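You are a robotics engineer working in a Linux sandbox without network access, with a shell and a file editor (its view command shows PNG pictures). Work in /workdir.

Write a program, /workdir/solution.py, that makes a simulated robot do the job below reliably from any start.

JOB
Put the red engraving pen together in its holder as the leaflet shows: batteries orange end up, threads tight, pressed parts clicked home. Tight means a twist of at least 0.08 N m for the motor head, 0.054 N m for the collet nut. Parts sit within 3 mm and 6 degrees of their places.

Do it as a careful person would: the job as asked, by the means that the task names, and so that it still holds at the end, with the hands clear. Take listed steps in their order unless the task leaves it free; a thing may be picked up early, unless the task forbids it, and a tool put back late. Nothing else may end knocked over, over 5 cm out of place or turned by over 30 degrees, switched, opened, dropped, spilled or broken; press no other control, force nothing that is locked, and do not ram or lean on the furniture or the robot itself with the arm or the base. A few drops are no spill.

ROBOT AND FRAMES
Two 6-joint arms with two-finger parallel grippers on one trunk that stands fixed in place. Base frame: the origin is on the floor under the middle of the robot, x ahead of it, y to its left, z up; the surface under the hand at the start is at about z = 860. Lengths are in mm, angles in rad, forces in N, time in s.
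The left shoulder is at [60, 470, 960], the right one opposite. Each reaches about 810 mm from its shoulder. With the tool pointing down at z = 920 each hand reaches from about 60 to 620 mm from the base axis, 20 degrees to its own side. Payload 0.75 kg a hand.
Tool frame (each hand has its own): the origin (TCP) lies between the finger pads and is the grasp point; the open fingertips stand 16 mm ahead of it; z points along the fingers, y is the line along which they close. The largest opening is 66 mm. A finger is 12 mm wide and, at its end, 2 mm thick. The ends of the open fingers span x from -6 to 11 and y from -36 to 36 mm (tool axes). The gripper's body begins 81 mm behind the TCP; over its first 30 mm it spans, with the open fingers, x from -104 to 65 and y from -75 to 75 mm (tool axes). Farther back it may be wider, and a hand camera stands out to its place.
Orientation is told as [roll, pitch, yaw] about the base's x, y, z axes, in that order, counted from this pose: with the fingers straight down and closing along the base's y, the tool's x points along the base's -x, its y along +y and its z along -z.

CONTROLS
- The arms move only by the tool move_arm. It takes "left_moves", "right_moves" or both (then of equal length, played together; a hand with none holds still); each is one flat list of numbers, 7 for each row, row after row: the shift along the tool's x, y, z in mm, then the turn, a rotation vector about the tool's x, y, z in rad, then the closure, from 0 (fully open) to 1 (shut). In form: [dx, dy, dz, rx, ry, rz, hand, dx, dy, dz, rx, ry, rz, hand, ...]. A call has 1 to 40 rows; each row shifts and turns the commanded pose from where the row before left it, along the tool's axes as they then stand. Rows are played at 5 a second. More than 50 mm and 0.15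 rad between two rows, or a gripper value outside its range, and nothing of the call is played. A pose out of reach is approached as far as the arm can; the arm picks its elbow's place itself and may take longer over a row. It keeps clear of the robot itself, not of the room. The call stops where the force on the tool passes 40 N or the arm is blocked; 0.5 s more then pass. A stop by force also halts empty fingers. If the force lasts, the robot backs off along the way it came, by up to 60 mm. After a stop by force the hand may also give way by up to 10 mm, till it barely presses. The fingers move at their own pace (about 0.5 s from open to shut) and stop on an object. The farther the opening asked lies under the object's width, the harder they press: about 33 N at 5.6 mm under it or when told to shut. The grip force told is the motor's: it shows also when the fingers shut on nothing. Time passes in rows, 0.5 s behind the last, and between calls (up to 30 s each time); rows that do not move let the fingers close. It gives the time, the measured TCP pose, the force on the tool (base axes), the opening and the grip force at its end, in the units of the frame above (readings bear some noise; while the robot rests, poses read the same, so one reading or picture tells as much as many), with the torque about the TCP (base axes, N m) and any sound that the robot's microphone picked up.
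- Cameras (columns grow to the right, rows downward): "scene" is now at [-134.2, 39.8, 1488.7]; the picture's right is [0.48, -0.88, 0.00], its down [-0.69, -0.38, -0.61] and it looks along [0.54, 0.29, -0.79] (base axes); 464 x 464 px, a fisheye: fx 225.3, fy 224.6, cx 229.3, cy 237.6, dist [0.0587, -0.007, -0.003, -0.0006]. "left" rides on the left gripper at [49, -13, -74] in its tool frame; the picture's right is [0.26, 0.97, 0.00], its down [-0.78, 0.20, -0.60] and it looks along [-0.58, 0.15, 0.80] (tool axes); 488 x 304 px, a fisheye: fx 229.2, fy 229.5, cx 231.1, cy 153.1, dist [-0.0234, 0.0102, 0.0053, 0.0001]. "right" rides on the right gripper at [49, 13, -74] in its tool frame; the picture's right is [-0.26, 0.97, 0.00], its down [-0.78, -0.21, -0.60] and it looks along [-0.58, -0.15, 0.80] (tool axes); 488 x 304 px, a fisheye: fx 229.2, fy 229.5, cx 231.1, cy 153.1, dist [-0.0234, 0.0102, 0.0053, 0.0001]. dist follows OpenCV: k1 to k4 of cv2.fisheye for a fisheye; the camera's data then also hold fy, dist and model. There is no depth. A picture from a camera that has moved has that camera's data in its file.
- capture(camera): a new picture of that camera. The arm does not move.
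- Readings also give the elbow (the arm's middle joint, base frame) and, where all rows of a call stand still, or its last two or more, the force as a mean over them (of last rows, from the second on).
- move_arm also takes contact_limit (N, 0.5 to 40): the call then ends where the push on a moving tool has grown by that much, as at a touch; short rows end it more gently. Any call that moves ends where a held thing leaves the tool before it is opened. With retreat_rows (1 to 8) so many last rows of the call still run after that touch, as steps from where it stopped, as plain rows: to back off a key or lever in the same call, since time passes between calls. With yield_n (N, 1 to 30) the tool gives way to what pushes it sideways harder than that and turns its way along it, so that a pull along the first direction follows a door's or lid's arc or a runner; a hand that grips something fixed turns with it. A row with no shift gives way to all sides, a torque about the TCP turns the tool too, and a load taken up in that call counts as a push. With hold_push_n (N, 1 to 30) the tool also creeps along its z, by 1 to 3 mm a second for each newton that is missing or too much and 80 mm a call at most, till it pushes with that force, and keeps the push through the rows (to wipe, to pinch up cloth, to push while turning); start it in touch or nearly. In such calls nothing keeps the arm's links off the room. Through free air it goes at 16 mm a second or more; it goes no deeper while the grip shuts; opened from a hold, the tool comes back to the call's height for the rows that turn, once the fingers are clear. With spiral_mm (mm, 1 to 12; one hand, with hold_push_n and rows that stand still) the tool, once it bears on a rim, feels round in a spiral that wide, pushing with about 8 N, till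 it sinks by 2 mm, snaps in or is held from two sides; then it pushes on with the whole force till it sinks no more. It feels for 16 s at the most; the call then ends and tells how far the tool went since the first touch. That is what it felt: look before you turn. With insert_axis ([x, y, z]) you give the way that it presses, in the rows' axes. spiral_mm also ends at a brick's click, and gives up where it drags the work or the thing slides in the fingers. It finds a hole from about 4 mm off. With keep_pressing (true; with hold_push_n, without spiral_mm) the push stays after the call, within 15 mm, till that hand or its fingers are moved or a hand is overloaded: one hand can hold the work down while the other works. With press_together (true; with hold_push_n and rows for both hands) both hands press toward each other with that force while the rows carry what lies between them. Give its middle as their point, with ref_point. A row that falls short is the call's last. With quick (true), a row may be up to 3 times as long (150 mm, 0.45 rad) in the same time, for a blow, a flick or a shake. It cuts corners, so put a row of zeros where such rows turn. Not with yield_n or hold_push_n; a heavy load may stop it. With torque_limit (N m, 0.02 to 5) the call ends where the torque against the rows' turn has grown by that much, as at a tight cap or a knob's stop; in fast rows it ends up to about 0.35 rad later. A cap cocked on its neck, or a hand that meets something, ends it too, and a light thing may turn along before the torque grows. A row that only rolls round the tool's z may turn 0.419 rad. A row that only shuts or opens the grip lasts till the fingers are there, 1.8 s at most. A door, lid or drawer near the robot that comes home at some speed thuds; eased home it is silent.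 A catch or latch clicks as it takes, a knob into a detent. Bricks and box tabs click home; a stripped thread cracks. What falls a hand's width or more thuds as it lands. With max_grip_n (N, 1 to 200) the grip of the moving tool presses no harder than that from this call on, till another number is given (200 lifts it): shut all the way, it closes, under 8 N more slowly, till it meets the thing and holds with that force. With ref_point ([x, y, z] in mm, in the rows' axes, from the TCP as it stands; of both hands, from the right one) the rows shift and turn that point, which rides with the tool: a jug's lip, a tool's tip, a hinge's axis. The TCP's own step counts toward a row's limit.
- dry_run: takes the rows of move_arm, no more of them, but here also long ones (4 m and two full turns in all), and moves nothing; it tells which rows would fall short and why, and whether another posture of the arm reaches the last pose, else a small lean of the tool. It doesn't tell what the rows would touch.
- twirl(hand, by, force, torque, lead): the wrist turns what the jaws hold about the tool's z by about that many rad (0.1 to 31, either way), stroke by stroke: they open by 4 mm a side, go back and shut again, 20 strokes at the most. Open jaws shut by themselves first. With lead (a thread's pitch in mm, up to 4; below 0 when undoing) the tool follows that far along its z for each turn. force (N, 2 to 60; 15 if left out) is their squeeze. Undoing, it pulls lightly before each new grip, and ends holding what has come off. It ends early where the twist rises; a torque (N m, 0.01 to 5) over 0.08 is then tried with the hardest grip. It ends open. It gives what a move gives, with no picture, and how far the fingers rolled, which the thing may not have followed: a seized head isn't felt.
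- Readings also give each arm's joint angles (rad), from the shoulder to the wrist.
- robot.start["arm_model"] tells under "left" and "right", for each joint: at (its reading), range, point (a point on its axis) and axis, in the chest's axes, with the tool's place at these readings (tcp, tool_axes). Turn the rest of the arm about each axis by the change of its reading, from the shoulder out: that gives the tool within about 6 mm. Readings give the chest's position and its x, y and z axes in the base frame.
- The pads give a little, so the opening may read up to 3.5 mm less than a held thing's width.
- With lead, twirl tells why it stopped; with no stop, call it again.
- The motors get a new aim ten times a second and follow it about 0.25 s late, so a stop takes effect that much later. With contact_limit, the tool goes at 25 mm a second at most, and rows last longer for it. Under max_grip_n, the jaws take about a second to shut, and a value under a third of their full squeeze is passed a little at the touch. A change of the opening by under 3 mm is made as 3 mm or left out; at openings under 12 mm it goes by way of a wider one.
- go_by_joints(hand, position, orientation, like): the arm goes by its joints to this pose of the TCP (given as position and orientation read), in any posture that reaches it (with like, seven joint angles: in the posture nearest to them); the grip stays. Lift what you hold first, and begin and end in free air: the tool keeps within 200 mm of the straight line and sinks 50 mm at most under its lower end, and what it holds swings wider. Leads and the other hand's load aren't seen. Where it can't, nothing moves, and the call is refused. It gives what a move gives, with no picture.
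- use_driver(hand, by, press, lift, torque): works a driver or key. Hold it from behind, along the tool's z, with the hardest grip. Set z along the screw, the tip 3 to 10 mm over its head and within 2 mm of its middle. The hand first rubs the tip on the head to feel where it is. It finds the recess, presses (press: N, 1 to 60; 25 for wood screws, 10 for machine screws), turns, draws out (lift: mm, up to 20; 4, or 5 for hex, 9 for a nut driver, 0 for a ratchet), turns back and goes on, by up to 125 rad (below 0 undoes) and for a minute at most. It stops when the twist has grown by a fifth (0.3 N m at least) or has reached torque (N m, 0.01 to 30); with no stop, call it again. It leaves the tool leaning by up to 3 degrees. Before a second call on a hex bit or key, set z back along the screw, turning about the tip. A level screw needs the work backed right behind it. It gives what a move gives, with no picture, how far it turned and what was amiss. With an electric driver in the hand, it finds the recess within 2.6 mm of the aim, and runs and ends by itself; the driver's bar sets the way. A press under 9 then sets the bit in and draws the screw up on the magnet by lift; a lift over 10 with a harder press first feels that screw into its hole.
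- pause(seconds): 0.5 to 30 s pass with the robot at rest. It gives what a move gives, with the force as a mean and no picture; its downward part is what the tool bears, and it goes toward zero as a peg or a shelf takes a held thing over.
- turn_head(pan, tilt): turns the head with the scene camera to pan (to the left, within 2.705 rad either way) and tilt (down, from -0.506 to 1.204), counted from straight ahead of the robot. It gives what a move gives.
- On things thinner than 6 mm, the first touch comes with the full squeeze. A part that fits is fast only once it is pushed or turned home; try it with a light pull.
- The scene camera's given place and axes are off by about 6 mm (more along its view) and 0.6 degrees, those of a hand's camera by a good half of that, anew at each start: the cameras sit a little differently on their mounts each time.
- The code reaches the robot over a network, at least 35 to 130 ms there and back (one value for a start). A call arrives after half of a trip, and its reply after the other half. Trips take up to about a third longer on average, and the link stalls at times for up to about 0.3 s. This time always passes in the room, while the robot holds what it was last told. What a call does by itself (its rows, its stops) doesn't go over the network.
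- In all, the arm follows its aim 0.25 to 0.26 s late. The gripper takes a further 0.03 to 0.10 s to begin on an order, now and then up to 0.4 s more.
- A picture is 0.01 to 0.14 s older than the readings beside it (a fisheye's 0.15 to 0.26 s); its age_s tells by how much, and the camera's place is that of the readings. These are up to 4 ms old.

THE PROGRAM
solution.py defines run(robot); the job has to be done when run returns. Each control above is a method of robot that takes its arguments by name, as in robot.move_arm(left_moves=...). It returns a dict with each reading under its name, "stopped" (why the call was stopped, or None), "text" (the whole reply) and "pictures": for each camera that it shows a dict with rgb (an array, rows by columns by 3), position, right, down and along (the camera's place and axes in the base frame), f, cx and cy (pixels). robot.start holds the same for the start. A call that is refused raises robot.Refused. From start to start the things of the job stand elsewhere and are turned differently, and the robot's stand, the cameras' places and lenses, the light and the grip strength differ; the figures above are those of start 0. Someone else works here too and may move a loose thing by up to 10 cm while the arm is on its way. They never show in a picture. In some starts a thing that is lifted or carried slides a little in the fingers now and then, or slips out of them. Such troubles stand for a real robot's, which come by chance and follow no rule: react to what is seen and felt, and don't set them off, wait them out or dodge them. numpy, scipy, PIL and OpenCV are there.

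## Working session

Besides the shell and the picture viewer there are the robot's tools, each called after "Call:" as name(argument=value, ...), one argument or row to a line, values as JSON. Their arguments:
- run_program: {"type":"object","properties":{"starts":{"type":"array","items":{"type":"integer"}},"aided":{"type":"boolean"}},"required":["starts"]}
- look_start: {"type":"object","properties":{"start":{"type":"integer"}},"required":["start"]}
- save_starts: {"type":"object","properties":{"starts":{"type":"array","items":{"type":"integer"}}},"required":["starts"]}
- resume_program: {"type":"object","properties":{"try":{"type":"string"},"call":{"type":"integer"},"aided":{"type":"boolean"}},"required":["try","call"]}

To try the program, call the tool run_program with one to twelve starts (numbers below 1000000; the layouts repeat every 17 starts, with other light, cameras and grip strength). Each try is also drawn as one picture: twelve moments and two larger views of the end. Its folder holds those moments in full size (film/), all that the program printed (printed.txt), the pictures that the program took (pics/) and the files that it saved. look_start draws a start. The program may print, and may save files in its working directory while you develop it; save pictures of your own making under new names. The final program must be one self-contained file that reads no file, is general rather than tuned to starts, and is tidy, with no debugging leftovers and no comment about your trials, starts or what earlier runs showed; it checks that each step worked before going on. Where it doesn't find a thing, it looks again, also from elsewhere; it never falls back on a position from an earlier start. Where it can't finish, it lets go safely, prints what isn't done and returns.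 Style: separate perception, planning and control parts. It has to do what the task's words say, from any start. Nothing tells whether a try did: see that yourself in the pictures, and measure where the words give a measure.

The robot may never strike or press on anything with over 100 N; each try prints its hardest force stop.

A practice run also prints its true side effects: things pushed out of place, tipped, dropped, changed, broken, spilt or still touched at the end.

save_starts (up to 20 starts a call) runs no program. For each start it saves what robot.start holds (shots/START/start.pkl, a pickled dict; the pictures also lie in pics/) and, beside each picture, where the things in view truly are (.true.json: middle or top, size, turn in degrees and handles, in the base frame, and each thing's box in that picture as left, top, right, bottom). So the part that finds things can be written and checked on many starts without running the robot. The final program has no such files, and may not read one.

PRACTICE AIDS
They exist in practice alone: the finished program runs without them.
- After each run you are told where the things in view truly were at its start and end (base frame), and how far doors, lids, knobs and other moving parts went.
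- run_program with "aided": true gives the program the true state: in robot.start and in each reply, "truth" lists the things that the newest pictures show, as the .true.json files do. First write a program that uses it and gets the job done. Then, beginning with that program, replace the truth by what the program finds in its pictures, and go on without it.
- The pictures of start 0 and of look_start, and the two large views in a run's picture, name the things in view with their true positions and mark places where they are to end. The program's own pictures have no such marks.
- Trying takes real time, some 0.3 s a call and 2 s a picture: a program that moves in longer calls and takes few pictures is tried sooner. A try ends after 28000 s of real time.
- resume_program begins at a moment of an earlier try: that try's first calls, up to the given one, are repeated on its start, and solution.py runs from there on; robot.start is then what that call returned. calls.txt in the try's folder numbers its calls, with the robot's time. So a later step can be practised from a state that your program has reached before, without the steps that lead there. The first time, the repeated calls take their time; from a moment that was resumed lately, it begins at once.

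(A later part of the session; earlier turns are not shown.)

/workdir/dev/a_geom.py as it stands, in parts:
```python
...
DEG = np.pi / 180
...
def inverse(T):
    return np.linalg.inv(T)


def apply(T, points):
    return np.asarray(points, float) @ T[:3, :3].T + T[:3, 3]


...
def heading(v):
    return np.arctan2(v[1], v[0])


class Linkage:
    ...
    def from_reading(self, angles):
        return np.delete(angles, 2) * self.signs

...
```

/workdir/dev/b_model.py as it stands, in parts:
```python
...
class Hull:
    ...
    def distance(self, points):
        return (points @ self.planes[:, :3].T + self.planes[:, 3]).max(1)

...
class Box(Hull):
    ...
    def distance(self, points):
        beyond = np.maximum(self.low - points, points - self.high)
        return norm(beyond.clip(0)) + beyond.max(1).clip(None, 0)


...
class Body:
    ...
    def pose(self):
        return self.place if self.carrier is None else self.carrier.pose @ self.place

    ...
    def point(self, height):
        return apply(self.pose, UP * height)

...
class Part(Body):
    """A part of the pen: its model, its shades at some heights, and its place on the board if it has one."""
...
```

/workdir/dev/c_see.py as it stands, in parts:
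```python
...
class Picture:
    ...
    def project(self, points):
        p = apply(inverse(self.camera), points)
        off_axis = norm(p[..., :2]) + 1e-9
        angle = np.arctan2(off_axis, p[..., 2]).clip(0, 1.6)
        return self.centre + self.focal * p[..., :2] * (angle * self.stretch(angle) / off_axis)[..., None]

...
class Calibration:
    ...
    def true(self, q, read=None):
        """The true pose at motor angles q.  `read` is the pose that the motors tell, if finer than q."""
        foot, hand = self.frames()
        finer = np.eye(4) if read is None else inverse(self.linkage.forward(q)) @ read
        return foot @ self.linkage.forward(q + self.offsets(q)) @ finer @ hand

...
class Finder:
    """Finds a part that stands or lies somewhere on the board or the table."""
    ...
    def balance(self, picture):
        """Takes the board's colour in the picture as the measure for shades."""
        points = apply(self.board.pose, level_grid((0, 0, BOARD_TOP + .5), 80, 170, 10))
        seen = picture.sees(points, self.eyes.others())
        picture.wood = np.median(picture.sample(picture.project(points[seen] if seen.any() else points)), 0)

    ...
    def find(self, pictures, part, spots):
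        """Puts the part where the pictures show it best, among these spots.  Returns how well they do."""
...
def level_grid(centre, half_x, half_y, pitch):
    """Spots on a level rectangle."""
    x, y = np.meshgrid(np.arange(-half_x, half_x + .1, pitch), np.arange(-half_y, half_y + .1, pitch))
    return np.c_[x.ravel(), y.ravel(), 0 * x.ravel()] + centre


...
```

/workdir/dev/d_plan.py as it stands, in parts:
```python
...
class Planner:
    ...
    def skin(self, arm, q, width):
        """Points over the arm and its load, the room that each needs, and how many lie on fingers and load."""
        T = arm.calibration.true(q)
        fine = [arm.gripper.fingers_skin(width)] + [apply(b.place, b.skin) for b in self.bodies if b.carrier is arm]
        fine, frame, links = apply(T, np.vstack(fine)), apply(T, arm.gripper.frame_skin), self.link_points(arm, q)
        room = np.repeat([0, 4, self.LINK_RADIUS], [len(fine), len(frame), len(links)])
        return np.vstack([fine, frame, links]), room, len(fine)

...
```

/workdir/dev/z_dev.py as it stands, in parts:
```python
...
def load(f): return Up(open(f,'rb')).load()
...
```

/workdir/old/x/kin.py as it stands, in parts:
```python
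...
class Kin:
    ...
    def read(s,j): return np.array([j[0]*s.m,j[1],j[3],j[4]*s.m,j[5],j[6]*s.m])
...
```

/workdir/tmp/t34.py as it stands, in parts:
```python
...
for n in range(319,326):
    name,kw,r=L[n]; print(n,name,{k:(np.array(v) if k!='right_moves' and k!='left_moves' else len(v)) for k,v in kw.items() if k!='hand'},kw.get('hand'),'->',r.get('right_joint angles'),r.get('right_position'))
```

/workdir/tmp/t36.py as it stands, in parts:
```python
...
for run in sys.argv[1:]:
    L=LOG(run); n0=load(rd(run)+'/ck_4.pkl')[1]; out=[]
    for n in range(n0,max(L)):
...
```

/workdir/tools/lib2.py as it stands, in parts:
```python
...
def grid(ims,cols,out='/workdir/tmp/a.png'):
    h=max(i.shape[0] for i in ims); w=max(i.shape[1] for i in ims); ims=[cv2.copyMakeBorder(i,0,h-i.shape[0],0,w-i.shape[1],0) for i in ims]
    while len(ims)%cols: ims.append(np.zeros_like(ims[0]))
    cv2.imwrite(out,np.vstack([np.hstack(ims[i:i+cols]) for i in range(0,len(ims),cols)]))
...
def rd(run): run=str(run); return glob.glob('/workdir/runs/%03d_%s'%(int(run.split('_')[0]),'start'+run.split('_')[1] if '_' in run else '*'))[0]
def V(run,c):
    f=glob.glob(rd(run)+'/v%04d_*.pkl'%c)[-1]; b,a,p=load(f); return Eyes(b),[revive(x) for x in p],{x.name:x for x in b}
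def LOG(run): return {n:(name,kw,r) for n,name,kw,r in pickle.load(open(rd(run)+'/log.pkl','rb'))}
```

```bash
cd /workdir && cat tools/lib2.py; cat tools/vv.py; python - <<'E'
import pickle
for run,names in (('058_start101',['cap']),('058_start102',['leaflet','cap']),('058_start103',['nose ring']),('058_start104',['sleeve']),('058_start105',['cap'])):
    L=pickle.load(open('runs/%s/log.pkl'%run,'rb')); last={}
    for n,name,kw,d in L:
        for t in d.get('truth') or []:
            for nm in names:
                if nm in t['name']:
                    c=t['centre']
                    if nm not in last or (max(abs(a-b) for a,b in zip(c,last[nm]))>1.5 and c[2]<900 or nm=='leaflet' and c!=last[nm]): print(run,n,name,nm,c,t.get('yaw'),t.get('tilt')); last[nm]=c
E
```

```text
import sys,pickle,json,glob,time,os
for f in ('a_geom','b_model','c_see','d_plan','e_ctrl','f_job','g_run','z_dev'):
    if os.path.exists(f'/workdir/dev/{f}.py'): exec(compile(open(f'/workdir/dev/{f}.py').read(),f,'exec'))
def grid(ims,cols,out='/workdir/tmp/a.png'):
    h=max(i.shape[0] for i in ims); w=max(i.shape[1] for i in ims); ims=[cv2.copyMakeBorder(i,0,h-i.shape[0],0,w-i.shape[1],0) for i in ims]
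    while len(ims)%cols: ims.append(np.zeros_like(ims[0]))
    cv2.imwrite(out,np.vstack([np.hstack(ims[i:i+cols]) for i in range(0,len(ims),cols)]))
def rundir(n): return glob.glob('/workdir/runs/%03d_*'%int(n))[0]
def view(run,call):
    f=glob.glob(rundir(run)+'/v%04d_*.pkl'%int(call))[-1]; b,a,p=load(f); return Eyes(b),[revive(x) for x in p],f.split('/')[-1][:-4]
COL=[(200,0,0),(0,0,220),(0,150,0),(0,140,255),(160,0,160),(120,120,0),(0,0,0)]
def plot(curves,title='',w=310,h=300):
    im=np.full((h,w,3),255,'u1'); X=np.concatenate([c[0] for c in curves]); Y=np.concatenate([c[1] for c in curves])
    x0,x1,y0,y1=X.min(),X.max()+1e-9,Y.min(),Y.max()+1e-9
    fx=lambda x:(30+(x-x0)/(x1-x0)*(w-38)); fy=lambda y:(h-18-(y-y0)/(y1-y0)*(h-36))
    for lo,hi,ax in ((x0,x1,0),(y0,y1,1)):
        st=10**np.floor(np.log10((hi-lo)/2.5)); st*=1 if (hi-lo)/st<8 else 2 if (hi-lo)/st<16 else 5
        for v in np.arange(np.ceil(lo/st),hi/st)*st:
            if ax==0: cv2.line(im,(int(fx(v)),15),(int(fx(v)),h-15),(220,)*3); cv2.putText(im,'%g'%round(v,4),(int(fx(v))-8,h-3),0,.35,(0,0,0))
            else: cv2.line(im,(28,int(fy(v))),(w,int(fy(v))),(220,)*3); cv2.putText(im,'%g'%round(v,4),(0,int(fy(v))+3),0,.35,(0,0,0))
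    for (x,y),c in zip(curves,COL):
        P=np.c_[fx(np.array(x)),fy(np.array(y))].round().astype(int); cv2.polylines(im,[P],False,c,1,cv2.LINE_AA)
        for p in P: cv2.circle(im,tuple(p.tolist()),2,c,-1)
    cv2.putText(im,title,(35,11),0,.4,(0,0,0)); return im
def rd(run): run=str(run); return glob.glob('/workdir/runs/%03d_%s'%(int(run.split('_')[0]),'start'+run.split('_')[1] if '_' in run else '*'))[0]
def V(run,c):
    f=glob.glob(rd(run)+'/v%04d_*.pkl'%c)[-1]; b,a,p=load(f); return Eyes(b),[revive(x) for x in p],{x.name:x for x in b}
def LOG(run): return {n:(name,kw,r) for n,name,kw,r in pickle.load(open(rd(run)+'/log.pkl','rb'))}
"""vv.py RUN CALL[,CALL..] [half-size px] [scale] : crops about the named part, plain and with overlay"""
exec(open('/workdir/tools/lib2.py').read())
run=sys.argv[1]; d=glob.glob('/workdir/runs/%03d_%s'%(int(run.split('_')[0]),'start'+run.split('_')[1] if '_' in run else '*'))[0]
half=int(sys.argv[3]) if len(sys.argv)>3 else 60; sc=int(sys.argv[4]) if len(sys.argv)>4 else 3; ims=[]
for c in sys.argv[2].split(','):
    f=glob.glob(d+'/v%04d_*.pkl'%int(c))[-1]; b,a,P=load(f); E=Eyes(b); key=f.split('_')[-1][:-4]
    if len(sys.argv)>5: key=sys.argv[5]
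    part=[x for x in b if x.name.startswith(key)]
    for p in P:
        revive(p); o=overlay(E,p,sc)[::-1,::-1]; raw=cv2.resize(np.ascontiguousarray(p.rgb[:,:,::-1]),None,fx=sc,fy=sc,interpolation=cv2.INTER_CUBIC)
        u=p.project(part[0].middle) if part else p.centre
        for im in (raw,o):
            M=np.float32([[1,0,half*sc-u[0]*sc],[0,1,half*sc-u[1]*sc]]); ims.append(cv2.warpAffine(np.ascontiguousarray(im),M,(2*half*sc,2*half*sc))[::-1,::-1])
grid(ims,min(len(ims),4))
058_start101 1 go_by_joints cap [302.0, -141.0, 879.0] -89.0 90
058_start101 30 go_by_joints cap [325.0, -83.0, 879.0] 6.0 90
058_start102 1 go_by_joints cap [248.0, -95.0, 879.0] -172.0 90
058_start102 1 go_by_joints leaflet [320.0, -372.0, 993.0] -91.0 0
058_start102 51 pause cap [248.0, -98.0, 878.0] -86.0 89
058_start102 317 go_by_joints leaflet [323.0, -368.0, 993.0] -93.0 0
058_start102 675 move_arm cap [266.0, 59.0, 896.0] 5.0 91
058_start102 676 move_arm cap [265.0, 59.0, 893.0] 5.0 91
058_start102 677 move_arm cap [265.0, 60.0, 890.0] 5.0 91
058_start102 678 move_arm cap [265.0, 60.0, 887.0] 5.0 91
058_start102 679 move_arm cap [265.0, 59.0, 884.0] 5.0 91
058_start102 680 move_arm cap [265.0, 59.0, 880.0] 6.0 91
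058_start102 681 move_arm cap [265.0, 61.0, 879.0] 4.0 91
058_start102 696 move_arm cap [264.0, 61.0, 881.0] 3.0 89
058_start103 1 go_by_joints nose ring [375.0, 45.0, 873.0] -90.0 0
058_start103 383 go_by_joints nose ring [377.0, 39.0, 874.0] -90.0 0
058_start103 384 move_arm nose ring [387.0, -7.0, 873.0] -95.0 0
058_start104 1 go_by_joints sleeve [358.0, -163.0, 883.0] 168.0 0
058_start104 360 go_by_joints sleeve [358.0, -159.0, 883.0] 167.0 0
058_start104 361 move_arm sleeve [349.0, -96.0, 883.0] 163.0 0
058_start104 394 move_arm sleeve [349.0, -98.0, 883.0] 171.0 0
058_start105 1 go_by_joints cap [443.0, -98.0, 879.0] 99.0 90
058_start105 49 move_arm cap [439.0, -99.0, 879.0] -173.0 90
```

```bash
cd /workdir && cat > tmp/t42.py <<'E'
exec(open('/workdir/tools/lib2.py').read())
run='58_101'; ims=[]; P={}
for c in (29,31,34,36,39,41,47,49,52,54):
    E,(p,),B=V(run,c); P[c]=p
    u=p.project(np.array([325,-83,879.])); half=50; sc=3
    raw=cv2.resize(np.ascontiguousarray(p.rgb[:,:,::-1]),None,fx=sc,fy=sc,interpolation=cv2.INTER_CUBIC)
    M=np.float32([[1,0,half*sc-u[0]*sc],[0,1,half*sc-u[1]*sc]]); ims.append(cv2.warpAffine(raw,M,(2*half*sc,2*half*sc))[::-1,::-1])
grid(ims,5)
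E,_,B=V(run,54); F=Finder(E,B['board']); cap=Part('cap')
E.bodies[:]=[b for b in E.bodies if b.name!='cap']
spots=level_grid(B['board'].point(0),180,280,2.5)
for cs in ((34,36,39,41),(31,34,36,39,41),(34,36,39,41,47,49,52,54)):
    for c in cs: F.balance(P[c])
    t=time.time(); r=F.find([P[c] for c in cs],cap,spots); print(cs,'%.2f'%r,cap.middle,heading(cap.pose[:3,2])/DEG,time.time()-t)
E
OMP_NUM_THREADS=1 python tmp/t42.py
```

```text
(34, 36, 39, 41) 0.17 [331.1 -87.5 879. ] 96.0 6.162927865982056
(31, 34, 36, 39, 41) 0.21 [333.6 -87.5 879. ] 96.0 7.628204345703125
(34, 36, 39, 41, 47, 49, 52, 54) 0.17 [331.1 -87.5 879. ] 96.0 10.039031267166138
```

View /workdir/tmp/a.png

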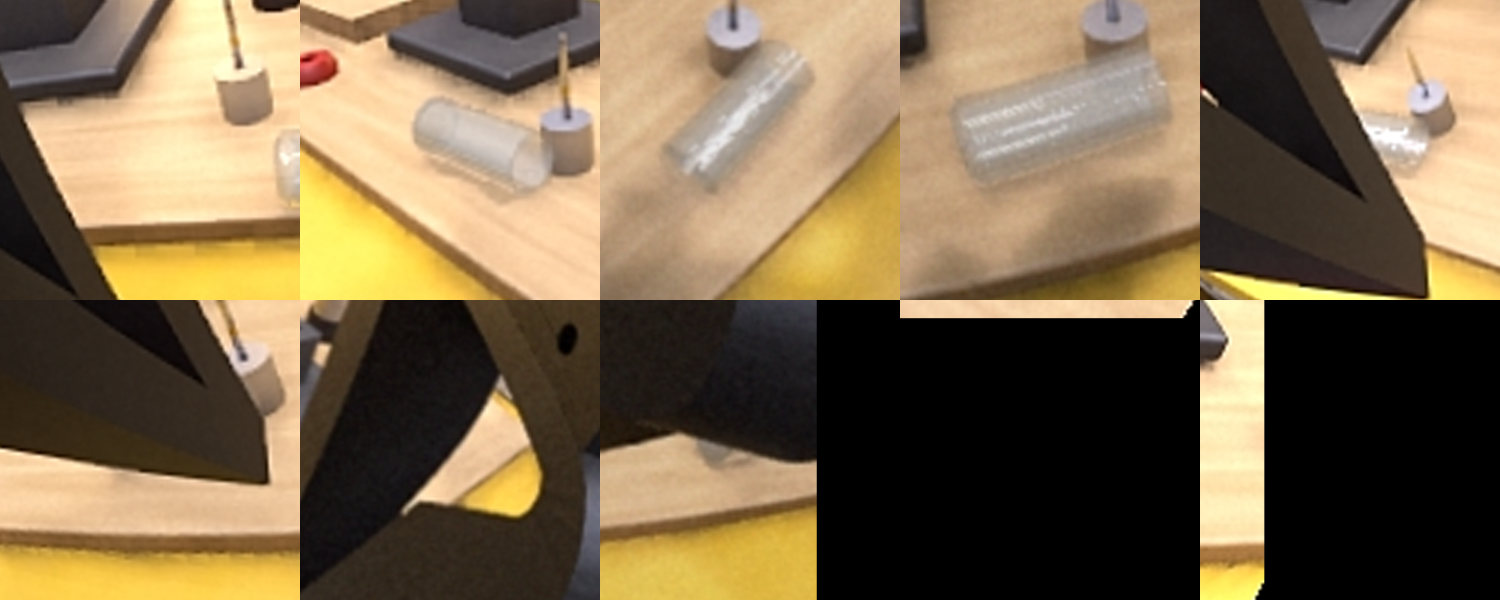

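```bash
cd /workdir && cat > tmp/t43.py <<'E'
exec(open('/workdir/tools/lib2.py').read())
run='58_102'; L=LOG(run)
class R: pass
seen=[(n,t['centre']) for n,(a,k,d) in sorted(L.items()) for t in d.get('truth') or [] if 'leaflet' in t['name']]
print([x for i,x in enumerate(seen) if i==0 or i==len(seen)-1 or x[1]!=seen[i-1][1] or x[1]!=seen[i+1][1]])
for n in range(290,320):
    a,k,d=L[n]
    if a=='go_by_joints': print(n,k['hand'],np.round(k['position']),np.round(k['like'],2),d[k['hand']+'_elbow'],d[k['hand']+'_contact_force'])
E
OMP_NUM_THREADS=1 python tmp/t43.py; ./pr 58_102 170 | sed -n '/STEP 4/,/STEP 5/p' | head -12;  ./pr 58_102 170 | head -1
```

```text
[(1, [320.0, -372.0, 993.0]), (316, [320.0, -372.0, 993.0]), (317, [323.0, -368.0, 993.0]), (741, [323.0, -368.0, 993.0])]
315 left [ 221.  307. 1085.] [ 0.8 -0.6  0.   2.  -0.   1.4  0. ] [-20.1, 557.0, 1242.1] [2.6, -3.3, 2.3]
316 right [ 113. -419. 1244.] [ 1.  -0.8  0.   1.5 -0.1  2.1  0.1] [-28.9, -625.9, 1207.1] [0.2, 1.1, -3.3]
317 right [ 327. -121. 1097.] [ 1.2  0.4  0.   1.  -0.8  1.9  1.9] [124.9, -297.8, 1205.1] [-3.1, -7.8, -2.3]
318 right [ 440. -117.  940.] [ 1.   0.7  0.   1.1 -0.8  1.6  1.9] [186.2, -264.1, 1147.0] [-1.9, -2.4, 2.4]
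== STEP 4 sleeve call 314 t=522 real 891
314-314 grasp right t46 h-50 part-tilt 45
320-322 look sleeve 0.58 r:0.52/0.58[1.6 1.2 -2.5] mv1.0/0.3
323-327 align [0.3 0.1 0.5]
327-329 sink [0.3 0.1 0. ]
329-331 set_width width 19.4
331-333 look sleeve 0.45 r:0.41/0.45[-0.5 -0. 1.1] mv3.0/7.9
334-334 seating t53 h76
337-340 look sleeve 0.50 l:0.47/0.46[0.8 -0.7 2. ] r:0.54/0.51[0.3 -0. -0.2] mv2.4/6.6 rel[-0.6 1.4 98.8] lean7.4
341-344 look sleeve 0.40 l:0.46/0.42[-0.3 0. 0. ] r:0.52/0.38[0.5 -0.3 0.1] mv0.4/0.8 rel[-0.9 0.3 50.1] lean1.0
344-347 align [0.4 -0.3 -0.2]
347-349 sink [0.2 0.6 -0.4]
0-0 find_furniture [337.8 41.8] [325.3 -366.4] cpu6
```

```bash
cd /workdir && sed -n 1,185p dev/a_geom.py
```

```text
"""Puts the red engraving pen together in its holder.

Perception fits edge models of the parts to the camera pictures and learns from them how far the arms'
readings are off.  Planning chooses hands, grips and paths that are in reach and clear.  Control moves
the soft arms in closed loop.  The job at the end strings the leaflet's steps together and checks each.
Lengths are in mm, angles in rad, and poses are 4 x 4 matrices in the base frame unless said otherwise.
"""
import contextlib
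import copy
import itertools
from typing import NamedTuple

import cv2
import numpy as np
from scipy.spatial import ConvexHull
from scipy.spatial.transform import Rotation

# ======================================================================================================
# Geometry
# ======================================================================================================

DEG = np.pi / 180
UP = np.array([0., 0., 1.])
FINGERS_DOWN = np.diag([-1., 1., -1.])


class Trouble(Exception):
    """A step did not work out."""


class BadGrip(Trouble):
    """The part cannot be put on as it is held."""


class Lost(Trouble):
    """A thing is not to be found."""


def norm(v):
    return np.linalg.norm(v, axis=-1)


def unit(v):
    return v / (norm(v)[..., None] + 1e-12)


def wrap(angle):
    return (angle + np.pi) % (2 * np.pi) - np.pi


def rot(vector):
    return cv2.Rodrigues(np.asarray(vector, float))[0]


def rot_x(a):
    return rot([a, 0, 0])


def rot_y(a):
    return rot([0, a, 0])


def rot_z(a):
    return rot([0, 0, a])


def rotvec(R):
    return Rotation.from_matrix(R).as_rotvec()


def swing(a, b):
    """The shortest rotation vector that takes direction a to direction b."""
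    axis = np.cross(a, b)
    return unit(axis) * np.arctan2(norm(axis), a @ b)


def pose(p=(0, 0, 0), R=np.eye(3)):
    T = np.eye(4)
    T[:3, :3], T[:3, 3] = R, p
    return T


def inverse(T):
    return np.linalg.inv(T)


def apply(T, points):
    return np.asarray(points, float) @ T[:3, :3].T + T[:3, 3]


def shifted(T, by):
    return pose(T[:3, 3] + by, T[:3, :3])


def nudged(T, twist, about=None):
    """T shifted by twist[:3] and turned by twist[3:] about its own origin or the given point."""
    centre = T[:3, 3] if about is None else about
    R = rot(twist[3:])
    return pose(centre + R @ (T[:3, 3] - centre) + twist[:3], R @ T[:3, :3])


def twist_between(A, B):
    return np.r_[B[:3, 3] - A[:3, 3], rotvec(B[:3, :3] @ A[:3, :3].T)]


def lever(offset):
    """Turns a twist about one point into the same twist about a point that lies this far from it."""
    M = np.eye(6)
    M[:3, 3:] = np.cross(offset, np.eye(3))
    return M


def both(R):
    """Applies a rotation to both halves of a twist."""
    return np.kron(np.eye(2), R)


def leaning(azimuth, tilt):
    """Tool axes with the fingers leaning from straight down toward the azimuth, the camera below them."""
    return rot_z(azimuth) @ rot_y(-tilt) @ FINGERS_DOWN


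def heading(v):
    return np.arctan2(v[1], v[0])


class Linkage:
    """Kinematics of one arm.  Joints: waist, shoulder, elbow, forearm roll, wrist pitch, tool turn."""
    UPPER, CRANK, FORE, HAND = 305.85, 0.196, 300., 199.7
    FLANGE = np.array([[0., 0., 1.], [0., 1., 0.], [-1., 0., 0.]])
    LOW = np.array([-3.05, -1.81, 0.04, -3.05, -1.83, -3.05])
    HIGH = np.array([3.05, 1.22, 3.10, 3.05, 2.19, 3.05])

    def __init__(self, side, shoulder):
        self.shoulder = shoulder
        self.mirror = 1 if side == 'right' else -1
        self.signs = np.array([self.mirror, 1, 1, self.mirror, 1, self.mirror])

    def from_reading(self, angles):
        return np.delete(angles, 2) * self.signs

    def to_reading(self, q):
        return np.insert(q * self.signs, 2, 0.)

    def chain(self, q):
        """The tool's pose, and a point on each joint's axis with that axis."""
        waist = rot_z(q[0])
        elbow = self.shoulder + waist @ rot_y(q[1] + self.CRANK)[:, 2] * self.UPPER
        fore = waist @ rot_y(q[1] + q[2] - np.pi / 2)
        wrist = elbow + fore[:, 0] * self.FORE
        rolled = fore @ rot_x(q[3])
        R = rolled @ rot_y(q[4]) @ rot_x(q[5]) @ self.FLANGE
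        points = np.array([self.shoulder, self.shoulder, elbow, wrist, wrist, wrist])
        axes = np.array([UP, waist[:, 1], waist[:, 1], fore[:, 0], rolled[:, 1], R[:, 2]])
        return pose(wrist + R[:, 2] * self.HAND, R), points, axes

    def forward(self, q):
        return self.chain(q)[0]

    def jacobian(self, q):
        T, points, axes = self.chain(q)
        return np.vstack([np.cross(axes, T[:3, 3] - points).T, axes.T])

    def slack(self, T):
        """How much farther the arm could stretch at this pose."""
        return self.UPPER + self.FORE - norm(T[:3, 3] - T[:3, 2] * self.HAND - self.shoulder)

    def solve(self, T, near=np.zeros(6)):
        """The joint angles for a pose, with the wrist as near to the given angles as can be, or None."""
        w = T[:3, 3] - T[:3, 2] * self.HAND - self.shoulder
        d = norm(w)
        if not 100 < d < self.UPPER + self.FORE:
            return None
        upper = np.arccos((self.UPPER ** 2 + d * d - self.FORE ** 2) / (2 * self.UPPER * d))
        fore = np.arccos((self.FORE ** 2 + d * d - self.UPPER ** 2) / (2 * self.FORE * d))
        slope = np.arccos(w[2] / d)
        arm = [heading(w), slope - upper - self.CRANK, upper + fore + self.CRANK]
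        M = (rot_z(arm[0]) @ rot_y(slope + fore - np.pi / 2)).T @ T[:3, :3] @ self.FLANGE.T
        pitch = np.arccos(np.clip(M[0, 0], -1, 1))
        options = [np.array(arm + [np.arctan2(s * M[1, 0], -s * M[2, 0]), s * pitch,
                                   np.arctan2(s * M[0, 1], s * M[0, 2])]) for s in (1, -1)]
        options = [q for q in options if (q > self.LOW).all() and (q < self.HIGH).all()]
        return min(options, key=lambda q: abs(q[3] - near[3]), default=None)
```

```bash
cd /workdir && cat > tmp/t44.py <<'E'
exec(open('/workdir/tools/lib2.py').read())
run='58_102'; L=LOG(run)
J,n=load(rd(run)+'/ck_4.pkl'); W=J.place; arm=W.arms[1]; P=W.planner
print('leaflet',W.leaflet.place[:3,3],heading(W.leaflet.place[:,0])/DEG)
qs={n:arm.linkage.from_reading(L[n][2]['right_joint angles']) for n in range(313,319) if 'right_joint angles' in L[n][2]}
for n in qs: print(n,np.round(qs[n]*100),L[n][2]['clock'],L[n][2]['text'][-200:].replace('\n','|') if n==317 else '')
for s in np.linspace(0,1,11):
    q=qs[316]*(1-s)+qs[317]*s
    pts,room,fine=P.skin(arm,q,66); d=W.leaflet.distance(pts)-room; i=d.argmin(); T=arm.calibration.true(q)
    print('%.1f gap %.1f'%(s,d[i]),pts[i],'in tool',apply(inverse(T),pts[i]),'tcp',T[:3,3])
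E
OMP_NUM_THREADS=1 python tmp/t44.py; ls runs/058_start102/film
```

```text
leaflet [ 323.6 -369.5  860. ] -2.288824120426296
315 [ 81. -61. 207.  -4. 139.  -1.] 526.1 
316 [105. -83. 155. -13. 214.  17.] 532.4 
317 [121.  45. 104. -77. 195. 185.] 534.5 0.0, 1.044, -0.773, 1.953, 1.848]|right_elbow: [124.9, -297.8, 1205.1]|chest position: [0.0, -0.0, 959.9]|chest axes: [[1.0, 0.0, 0.0], [0.0, 1.0, 0.0], [0.0, 0.0, 1.0]]|head pan, tilt: [0.501, 1.061]
318 [102.  72. 110. -78. 157. 195.] 535.8 
0.0 gap 230.3 [  20.9 -533.1 1069.4] in tool [183.1 -16.5 127.7] tcp [ 111.2 -420.8 1240.7]
0.1 gap 224.0 [ 161.8 -421.2 1230.6] in tool [ -0.7 -35.6  15.4] tcp [ 138.6 -393.4 1244.3]
0.2 gap 197.3 [ 251.8 -348.  1351.5] in tool [-107.  -25.  -85.] tcp [ 165.6 -364.5 1243.8]
0.3 gap 173.6 [ 277.5 -329.6 1348.2] in tool [-107.  -25.  -85.] tcp [ 191.9 -334.5 1239. ]
0.4 gap 152.9 [ 296.8 -260.2 1334.9] in tool [-107.   25.  -85.] tcp [ 217.1 -303.9 1229.9]
0.5 gap 127.5 [ 321.1 -239.1 1324.8] in tool [-107.   25.  -85.] tcp [ 241.  -273.1 1216.5]
0.6 gap 102.6 [ 279.8 -214.2 1178.4] in tool [-0.7 35.6 15.4] tcp [ 263.3 -242.6 1199. ]
0.7 gap 70.9 [ 306.  -187.6 1157.9] in tool [-0.7 35.6 15.4] tcp [ 283.8 -212.7 1177.5]
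0.8 gap 40.3 [ 329.5 -162.5 1134.5] in tool [-0.7 35.6 15.4] tcp [ 302.3 -183.9 1152.1]
0.9 gap 19.4 [ 348.2 -140.9 1108.9] in tool [-0.7 33.  15.4] tcp [ 318.7 -156.7 1123.2]
1.0 gap 29.1 [ 314.8 -161.4 1081. ] in tool [ -0.7 -33.   15.4] tcp [ 332.8 -131.4 1091. ]
00_0s.png
01_42s.png
02_108s.png
03_149s.png
04_207s.png
05_286s.png
06_358s.png
07_502s.png
08_702s.png
09_865s.png
10_1012s.png
11_1179s.png
```

```bash
cd /workdir && grep -H "orient" runs/05[4578]_start*/printed.txt | sed -E 's/runs.//; s/.printed.txt//' | cut -c1-100; ./pr 58_104 150 | sed -n '/STEP 1/,/STEP 2/p' | head -14;  ./pr 58_103 170 | sed -n '/STEP 8/,$p' | head -50
```

```text
054_start60:40-40 orient 1.00 -0.00 1.00 1.00 h-6 t90
054_start61:40-40 orient 0.21 0.04 0.98 -0.24 h146 t91
054_start62:39-39 orient 0.24 -0.33 0.42 -0.01 h-31 t88
054_start73:38-38 orient 0.70 0.34 0.09 0.97 h-3 t91
055_start83:37-37 orient 0.00 -0.08 -0.13 1.00 h63 t89
055_start84:37-37 orient -0.00 0.16 -0.10 0.02 h91 t91
055_start85:40-40 orient -0.11 0.06 0.12 1.00 h7 t91
055_start89:39-39 orient 0.44 -0.00 0.29 -0.00 h-32 t89
055_start91:37-37 orient 0.00 1.00 0.46 0.50 h-89 t91
055_start92:40-40 orient 0.00 0.99 0.02 0.87 h-101 t90
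055_start97:39-39 orient 0.54 -0.00 0.94 -0.03 h133 t90
055_start98:41-41 orient 0.17 0.53 0.13 -0.14 h36 t90
055_start99:37-37 orient -0.00 0.44 -0.89 0.44 h84 t90
057_start60:40-40 orient 1.00 -0.00 1.00 1.00 h-5 t89
057_start73:38-38 orient 0.15 0.15 -0.28 1.00 h-2 t91
057_start83:37-37 orient -0.00 0.21 -0.19 1.00 h62 t90
057_start84:37-37 orient -0.00 0.13 -0.09 0.02 h91 t91
057_start88:37-37 orient -0.00 -0.31 0.01 -0.00 h99 t92
057_start88:152-152 orient -0.00 0.67 -0.07 0.00 h-83 t89
057_start89:39-39 orient 0.45 -0.00 0.19 -0.00 h-33 t90
057_start92:40-40 orient 0.00 0.97 0.07 0.86 h-101 t90
057_start97:39-39 orient 0.67 -0.00 0.95 -0.02 h133 t90
058_start100:38-38 orient -0.00 -0.11 0.22 -0.01 h-118 t89
058_start101:73-73 orient 0.33 h-88 t90
058_start102:40-40 orient 0.18 -0.42 0.06 -0.11 h-172 t89
058_start103:38-38 orient 0.00 0.91 -0.54 0.86 h-103 t90
058_start104:37-37 orient -0.00 0.56 -0.35 1.00 h-71 t90
058_start105:40-40 orient -0.00 0.48 0.31 0.00 h-82 t88
058_start105:117-117 orient -0.00 0.39 -0.07 0.00 h-83 t89
058_start106:39-39 orient 0.09 -0.00 0.14 -0.00 h-32 t90
058_start107:39-39 orient 0.15 -0.00 -0.05 0.62 h-1 t90
058_start108:36-36 orient 0.00 1.00 0.15 0.82 h-88 t90
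058_start109:40-40 orient 0.00 1.00 -0.30 1.00 h-101 t90
058_start110:38-38 orient 0.51 0.00 0.02 0.88 h-16 t85
058_start111:38-38 orient 1.00 0.54 0.78 1.00 h-1 t89
== STEP 1 first battery call 93 t=175 real 436
93-93 grasp right t45 h60 part-tilt 45
98-100 look first 0.67 r:0.65/0.67[-0.4 -0.3 1.2] mv0.2/0.0
101-101 align [-0.1 0.1 0.3]
101-104 sink [-0. 1.1 4.3]
105-105 align [-0.1 0.6 0.4]
105-107 sink [-0.8 0.2 -3.2]
 TROUBLE 107 approach the fingers do not get around the first battery
109-109 grasp left t45 h-10 part-tilt 45
114-116 look first 0.67 l:0.62/0.67[-0.7 0.6 -0.6] mv0.2/0.1
117-118 align [0.1 0.2 -0.2]
118-119 sink [-0.3 0.3 -0.1]
119-120 set_width width 9.4
120-122 look first 0.53 l:0.55/0.53[0.1 -0.1 0.2] mv0.5/0.7
== STEP 8 cap call 701 t=1162 real 1620
701-701 grasp right t25 h77f part-tilt 65
706-708 look cap 0.32 r:0.32/0.32[0.3 0.2 -0.7] mv0.7/1.1
709-710 align [0.3 0.2 0. ]
710-712 sink [0.1 -0.4 1.4]
712-713 set_width width 17.9
713-715 look cap 0.27 r:0.27/0.27[0.3 -0.3 -0.1] mv0.3/0.4
716-716 seating t64 h25
719-722 look cap 0.21 l:0.38/0.17[0.7 -0.2 0.2] r:0.23/0.23[-1.2 -0.4 0.1] mv0.6/0.3 rel[1.8 -2.7 122.5] lean0.3
723-726 look cap 0.22 l:0.37/0.15[0.5 -0.4 0.3] r:0.33/0.27[1.4 -0.2 -0.2] mv2.2/2.8 rel[-1.6 1.9 102.8] lean2.8
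726-728 align [0.4 0.2 -1.2]
728-733 sink [0.3 0.1 6.1]
733-741 sink [-1.7 -1.1 -14.5]
742-745 look cap 0.19 l:0.35/0.12[0.4 -0.3 -0. ] r:0.33/0.26[0.1 0.6 0.5] mv2.8/3.9 rel[-2.6 3.7 96.4] lean3.7
745-746 align [0.3 -0.6 0.2]
746-750 sink [0.2 -0.1 -0.1]
750-761 sink [-0.2 -0.3 -15. ]
762-765 look cap 0.18 l:0.34/0.08[0.2 0.1 -0.1] r:0.33/0.27[-1.1 -1. 1.6] mv2.7/4.0 rel[-0.3 -4.1 100.1] lean4.1
765-773 align [0.8 -0.7 -0.1]
773-777 sink [1. 0. 0.6]
777-786 sink [-1.6 -1.6 -14.3]
787-790 look cap 0.20 l:0.36/0.15[-0.3 -0.1 0. ] r:0.31/0.23[1.6 1. 1.8] mv1.9/1.9 rel[-1.4 3.4 97.1] lean1.6
790-793 align [0.5 -0.7 0.7]
793-798 sink [1.4 0.1 -0.5]
798-814 sink [-0.4 1. -15.1]
815-818 look cap 0.16 l:0.34/0.09[0.1 0.1 0. ] r:0.31/0.22[-0.4 0.2 -0.8] mv3.3/6.0 rel[-2. 3.5 97.7] lean5.8
 TROUBLE 818 watch the cap has shifted in the fingers
819-819 seating t54 h50
822-825 look cap 0.16 l:0.39/0.10[0.2 1.1 -1.3] r:0.24/0.21[0.6 -0.1 0.2] mv3.0/2.0 rel[-0.3 -0.8 113.1] lean1.9
826-829 look cap 0.19 l:0.40/0.15[0.1 0. 0.2] r:0.30/0.23[0.5 -0.8 1. ] mv0.8/0.6 rel[-1.2 -0.5 101.7] lean0.8
829-830 align [0. 0.2 0.1]
830-834 sink [0.4 0.7 0. ]
834-843 sink [-0.7 -1.6 -13.4]
844-847 look cap 0.23 l:0.42/0.23[0.1 0.4 0.2] r:0.33/0.23[-0.6 -0.2 0.2] mv5.9/9.3 rel[5.1 -4.5 97.7] lean9.7
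 TROUBLE 847 watch the cap has shifted in the fingers
848-848 seating t65 h30
852-855 look cap 0.22 l:0.38/0.20[0.8 -0.3 0.8] r:0.23/0.23[-0.4 -0.6 -0. ] mv0.4/0.7 rel[1.8 -0. 125.7] lean1.1
856-859 look cap 0.25 l:0.40/0.29[0.4 -0.1 0.2] r:0.27/0.21[-0.9 -0.1 -1.1] mv1.0/0.7 rel[-0.7 -0.4 102. ] lean0.8
859-863 align [0.1 -0.8 0.3]
863-866 sink [0.7 0.2 0.7]
 ![881 move_arm] heard: snap
866-881 sink [-1.2 0.4 0.2]
885-888 look cap 0.29 l:0.37/0.28[0.4 0.3 -0.1] r:0.33/0.30[-0.5 -0.6 0.5] mv0.6/0.2 rel[0. 0.1 53.3] lean0.2
 TRUE clear gua [455.0, -10.0] y-152 t0 z[1020.0, 1066.0]; assembly [455.0, -10.0] y-91 t0 z[869.0, 911.0];
END calls 890 t=1410 real 1881
 
```

```bash
cd /workdir && python tools/vv.py 58_103 726,745,859 50 4 && python - <<'E'
import pickle
L=pickle.load(open('runs/058_start103/log.pkl','rb'))
for n,name,kw,d in L:
    if n in (712,713,714,716,720,724,728,733,741,743,746,750,761,763,777,786,798,814,834,843,857,863,866,881):
        print(n,[(t['centre'],t.get('tilt'),t.get('yaw'),t['foot_top_z']) for t in d.get('truth') or [] if 'cap' in t['name']],d.get('right_grip_width'))
E
```

```text
712 [([322.0, -226.0, 870.0], 90, 78.0, [860.0, 880.0])] 38.0
713 [([322.0, -226.0, 870.0], 90, -13.0, [860.0, 880.0])] 17.9
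714 [([322.0, -226.0, 870.0], 90, -12.0, [860.0, 880.0])] 17.9
716 [([321.0, -227.0, 918.0], 90, -13.0, [908.0, 929.0])] 17.9
720 [([452.0, -12.0, 1113.0], 1, -157.0, [1090.0, 1136.0])] 17.9
724 [([454.0, -10.0, 1094.0], 1, -155.0, [1071.0, 1117.0])] 17.9
728 [([452.0, -11.0, 1089.0], 3, -155.0, [1066.0, 1113.0])] 17.9
733 [([453.0, -11.0, 1074.0], 3, -154.0, [1050.0, 1097.0])] 17.9
741 [([454.0, -10.0, 1059.0], 2, -154.0, [1036.0, 1083.0])] 17.9
743 [([454.0, -9.0, 1088.0], 3, -155.0, [1064.0, 1111.0])] 17.9
746 [([451.0, -11.0, 1088.0], 7, -154.0, [1064.0, 1112.0])] 17.9
750 [([451.0, -11.0, 1080.0], 7, -154.0, [1056.0, 1104.0])] 17.9
761 [([451.0, -11.0, 1060.0], 6, -154.0, [1036.0, 1084.0])] 17.9
763 [([451.0, -10.0, 1092.0], 7, -154.0, [1068.0, 1116.0])] 17.9
777 [([452.0, -10.0, 1079.0], 3, -153.0, [1056.0, 1103.0])] 17.9
786 [([454.0, -9.0, 1059.0], 2, -153.0, [1036.0, 1083.0])] 17.9
798 [([450.0, -12.0, 1080.0], 5, -152.0, [1057.0, 1104.0])] 17.9
814 [([450.0, -13.0, 1060.0], 4, -152.0, [1036.0, 1083.0])] 17.9
834 [([452.0, -13.0, 1082.0], 10, -131.0, [1057.0, 1106.0])] 17.9
843 [([453.0, -11.0, 1060.0], 9, -131.0, [1036.0, 1085.0])] 17.9
857 [([454.0, -9.0, 1092.0], 1, -152.0, [1069.0, 1115.0])] 17.9
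863 [([455.0, -9.0, 1087.0], 1, -152.0, [1063.0, 1110.0])] 17.9
866 [([454.0, -10.0, 1078.0], 1, -152.0, [1055.0, 1101.0])] 17.9
881 [([456.0, -10.0, 1043.0], 0, -152.0, [1020.0, 1066.0])] 17.9
```

View /workdir/tmp/a.png

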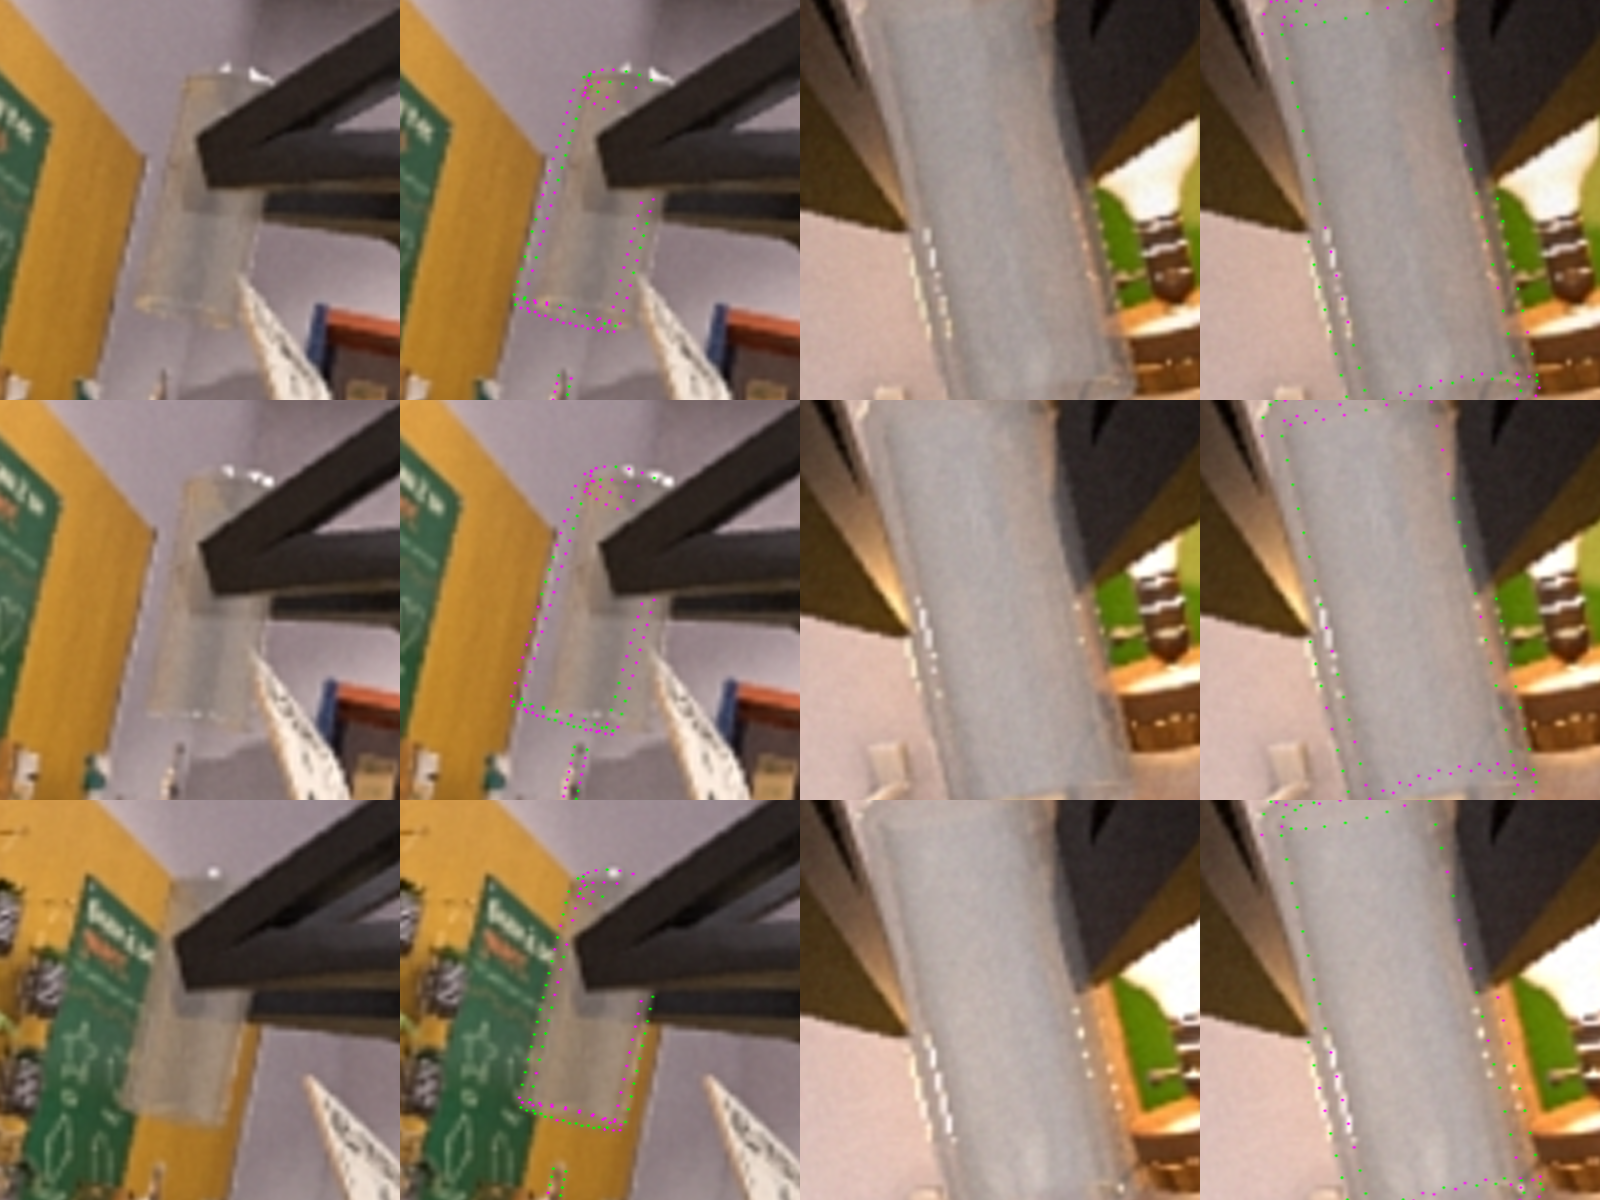

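```bash
cd /workdir && cat > tmp/t45.py <<'E'
import re,glob,pickle
for f in sorted(glob.glob('runs/05[4578]_start*/printed.txt')):
    L={n:d for n,a,k,d in pickle.load(open(f.replace('printed.txt','log.pkl'),'rb'))}; out=[]; cap=[]; held=False
    for l in open(f):
        if 'set_width width' in l: held=True
        if l.startswith('== STEP') or 'strokes' in l or ' grasp ' in l: held=False
        m=re.match(r'\d+-(\d+) look (\w+) .*mv([\d.]+)/([\d.]+)(?: rel\[(.*)\])?',l)
        if m and held:
            if m[2]=='cap':
                if not m[5] or float(m[5].split()[2])>60: cap.append('%s/%s'%(m[3],m[4]))
            elif float(m[3])>2 or float(m[4])>3: out.append('%s@%s:%s/%s'%(m[2][:4],m[1],m[3],m[4]))
        m=re.match(r'\d+-(\d+) sink',l)
        if m and cap and held:
            t=[t['tilt'] for t in L[int(m[1])].get('truth') or [] if 'cap' in t['name']]
            if t and cap[-1][0]!='T': cap.append('T%d'%t[0])
    print(f.split('/')[1][1:],' '.join(out),'| CAP',' '.join(cap[:9]))
E
python tmp/t45.py
```

```text
54_start60 firs@132:2.8/0.2 seco@173:2.7/0.2 | CAP 4.0/0.9 0.3/1.8 2.4/1.6
54_start61 firs@139:4.0/0.2 seco@187:5.8/0.4 burr@472:2.2/4.2 | CAP 1.0/1.2 0.6/0.5 0.2/0.2 0.1/0.1
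54_start62 firs@132:5.0/0.4 seco@172:3.1/0.3 slee@327:6.9/0.6 | CAP 2.7/2.6 0.5/2.0 1.5/3.0 2.4/3.1 0.5/0.2 0.8/0.8 2.1/3.3 4.2/3.9 0.9/1.7
54_start73 firs@129:4.1/0.5 seco@166:3.5/0.2 burr@424:1.1/3.2 coll@470:2.4/2.2 | CAP 1.3/0.4 0.6/1.5 0.2/0.6
55_start83 firs@136:4.4/0.1 seco@179:3.6/0.1 | CAP 0.4/0.3 0.2/0.3 0.0/2.1
55_start84 barr@56:2.6/1.9 firs@138:4.2/0.1 seco@193:4.7/0.4 moto@211:2.3/1.7 | CAP 
55_start85 firs@137:5.2/0.4 seco@182:4.1/0.1 slee@398:1.3/5.2 slee@406:1.1/3.1 | CAP 1.1/1.2 0.8/0.2 0.5/0.3
55_start88  | CAP 
55_start89 barr@53:3.2/2.7 barr@60:2.9/2.4 firs@127:4.4/0.3 seco@168:3.1/0.9 | CAP 1.4/0.1 2.9/1.6 1.7/2.0
55_start91 firs@133:4.6/0.4 seco@171:4.0/0.3 burr@440:5.6/0.5 burr@446:5.3/0.5 | CAP 1.2/0.9 0.2/0.3 2.0/0.2
55_start92 firs@134:4.4/0.2 seco@178:2.1/0.2 | CAP 0.5/1.0 0.1/0.4 0.1/0.4
55_start97 firs@123:5.1/0.3 seco@164:3.7/0.3 slee@312:1.1/5.9 | CAP 2.1/1.2 0.3/0.7 0.1/0.4
55_start98 firs@132:3.9/0.5 | CAP 0.4/0.8 0.8/1.3 0.5/1.6
55_start99 firs@134:4.2/0.4 seco@175:3.2/0.2 burr@456:5.7/0.4 | CAP 0.4/1.0 0.4/0.4 0.7/0.2
57_start60 firs@134:3.7/0.1 seco@176:2.7/0.1 slee@340:1.6/6.8 nose@392:3.0/0.5 burr@502:8.4/0.3 | CAP 1.6/0.8 0.3/0.4 0.4/0.6 T0
57_start73 firs@147:3.8/0.5 seco@194:3.3/0.3 burr@472:1.4/3.4 | CAP 2.1/1.4 0.7/2.0 1.1/2.4 T0
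57_start83 firs@128:5.3/0.1 seco@177:5.9/0.1 burr@467:2.9/0.1 burr@481:2.8/5.8 | CAP 0.6/0.3 0.5/0.7 0.1/1.4 T1
57_start84 barr@57:2.2/1.6 firs@135:4.6/0.1 seco@181:3.7/0.1 slee@342:2.4/2.6 coll@485:2.5/1.7 | CAP 3.7/3.2 0.3/1.0 0.3/0.1 T1
57_start88 firs@126:5.6/0.4 seco@195:4.8/0.2 burr@519:5.6/0.3 | CAP 0.9/0.2 1.1/0.2 1.1/1.3 T1
57_start89 firs@135:4.4/0.4 seco@175:2.5/0.9 | CAP 0.9/0.6 1.1/1.0 1.3/1.5 T0
57_start92 firs@131:2.5/0.1 seco@177:5.0/0.4 slee@348:2.4/1.3 | CAP 0.4/0.5 0.8/1.3 0.3/0.3 T1
57_start97 firs@127:5.3/0.3 seco@166:5.0/0.4 slee@320:2.7/7.1 slee@328:2.1/4.9 burr@430:1.8/4.0 | CAP 1.1/0.7 0.4/0.9 0.4/0.4 T1
58_start100 barr@49:2.1/1.8 barr@80:3.2/0.8 firs@150:4.5/0.1 seco@195:3.6/0.0 moto@215:5.8/1.2 slee@351:1.8/7.0 slee@363:2.2/7.5 | CAP 2.7/3.7 4.7/3.7 1.2/0.6 T178 0.7/2.3 2.7/3.6 T90 0.7/3.0 0.2/0.7
58_start101 firs@184:4.2/0.1 seco@229:3.5/0.6 | CAP 
58_start102 barr@52:3.0/3.2 barr@58:3.3/2.9 firs@127:4.4/0.3 seco@167:4.1/0.0 slee@333:3.0/7.9 slee@340:2.4/6.6 | CAP 1.7/1.3 1.2/1.2 1.0/2.4 T179 0.3/1.0 1.1/1.3 T91 1.2/1.8 1.6/0.9
58_start103 firs@135:4.2/0.4 seco@182:3.4/0.2 | CAP 0.3/0.4 0.6/0.3 2.2/2.8 T3 2.8/3.9 T7 2.7/4.0 T3 1.9/1.9
58_start104 firs@154:4.1/0.2 seco@200:2.4/0.4 | CAP 1.5/1.5 0.4/0.2 0.5/0.2 T1
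58_start105 firs@164:3.9/0.3 seco@208:3.8/0.6 burr@486:1.8/3.1 burr@612:9.2/1.7 | CAP 0.1/0.5 0.6/0.4 0.2/0.4 T0
58_start106 firs@131:2.9/1.2 seco@172:6.8/0.6 burr@480:5.9/0.3 | CAP 0.6/0.4 0.7/0.6 0.6/0.1 T0
58_start107 firs@138:4.0/0.3 seco@184:5.5/0.5 slee@359:3.6/0.2 | CAP 0.4/0.4 0.8/1.6 0.5/0.9 T1
58_start108 barr@48:2.1/2.2 barr@55:2.1/1.9 firs@141:4.3/0.8 seco@186:2.4/0.2 | CAP 0.6/0.6 0.4/0.6 0.4/0.3 T0
58_start109 firs@136:5.2/0.2 slee@347:1.7/5.6 slee@354:1.4/3.4 | CAP 1.2/0.3 0.5/1.6 0.3/0.6 T1
58_start110 firs@145:3.8/0.6 seco@185:3.5/0.6 | CAP 1.0/2.9 0.5/0.9 1.0/2.6 T0
58_start111 firs@141:3.5/0.1 seco@187:6.2/0.7 slee@354:2.8/2.6 | CAP 2.3/3.1 1.6/3.5 0.5/0.8 T1
```

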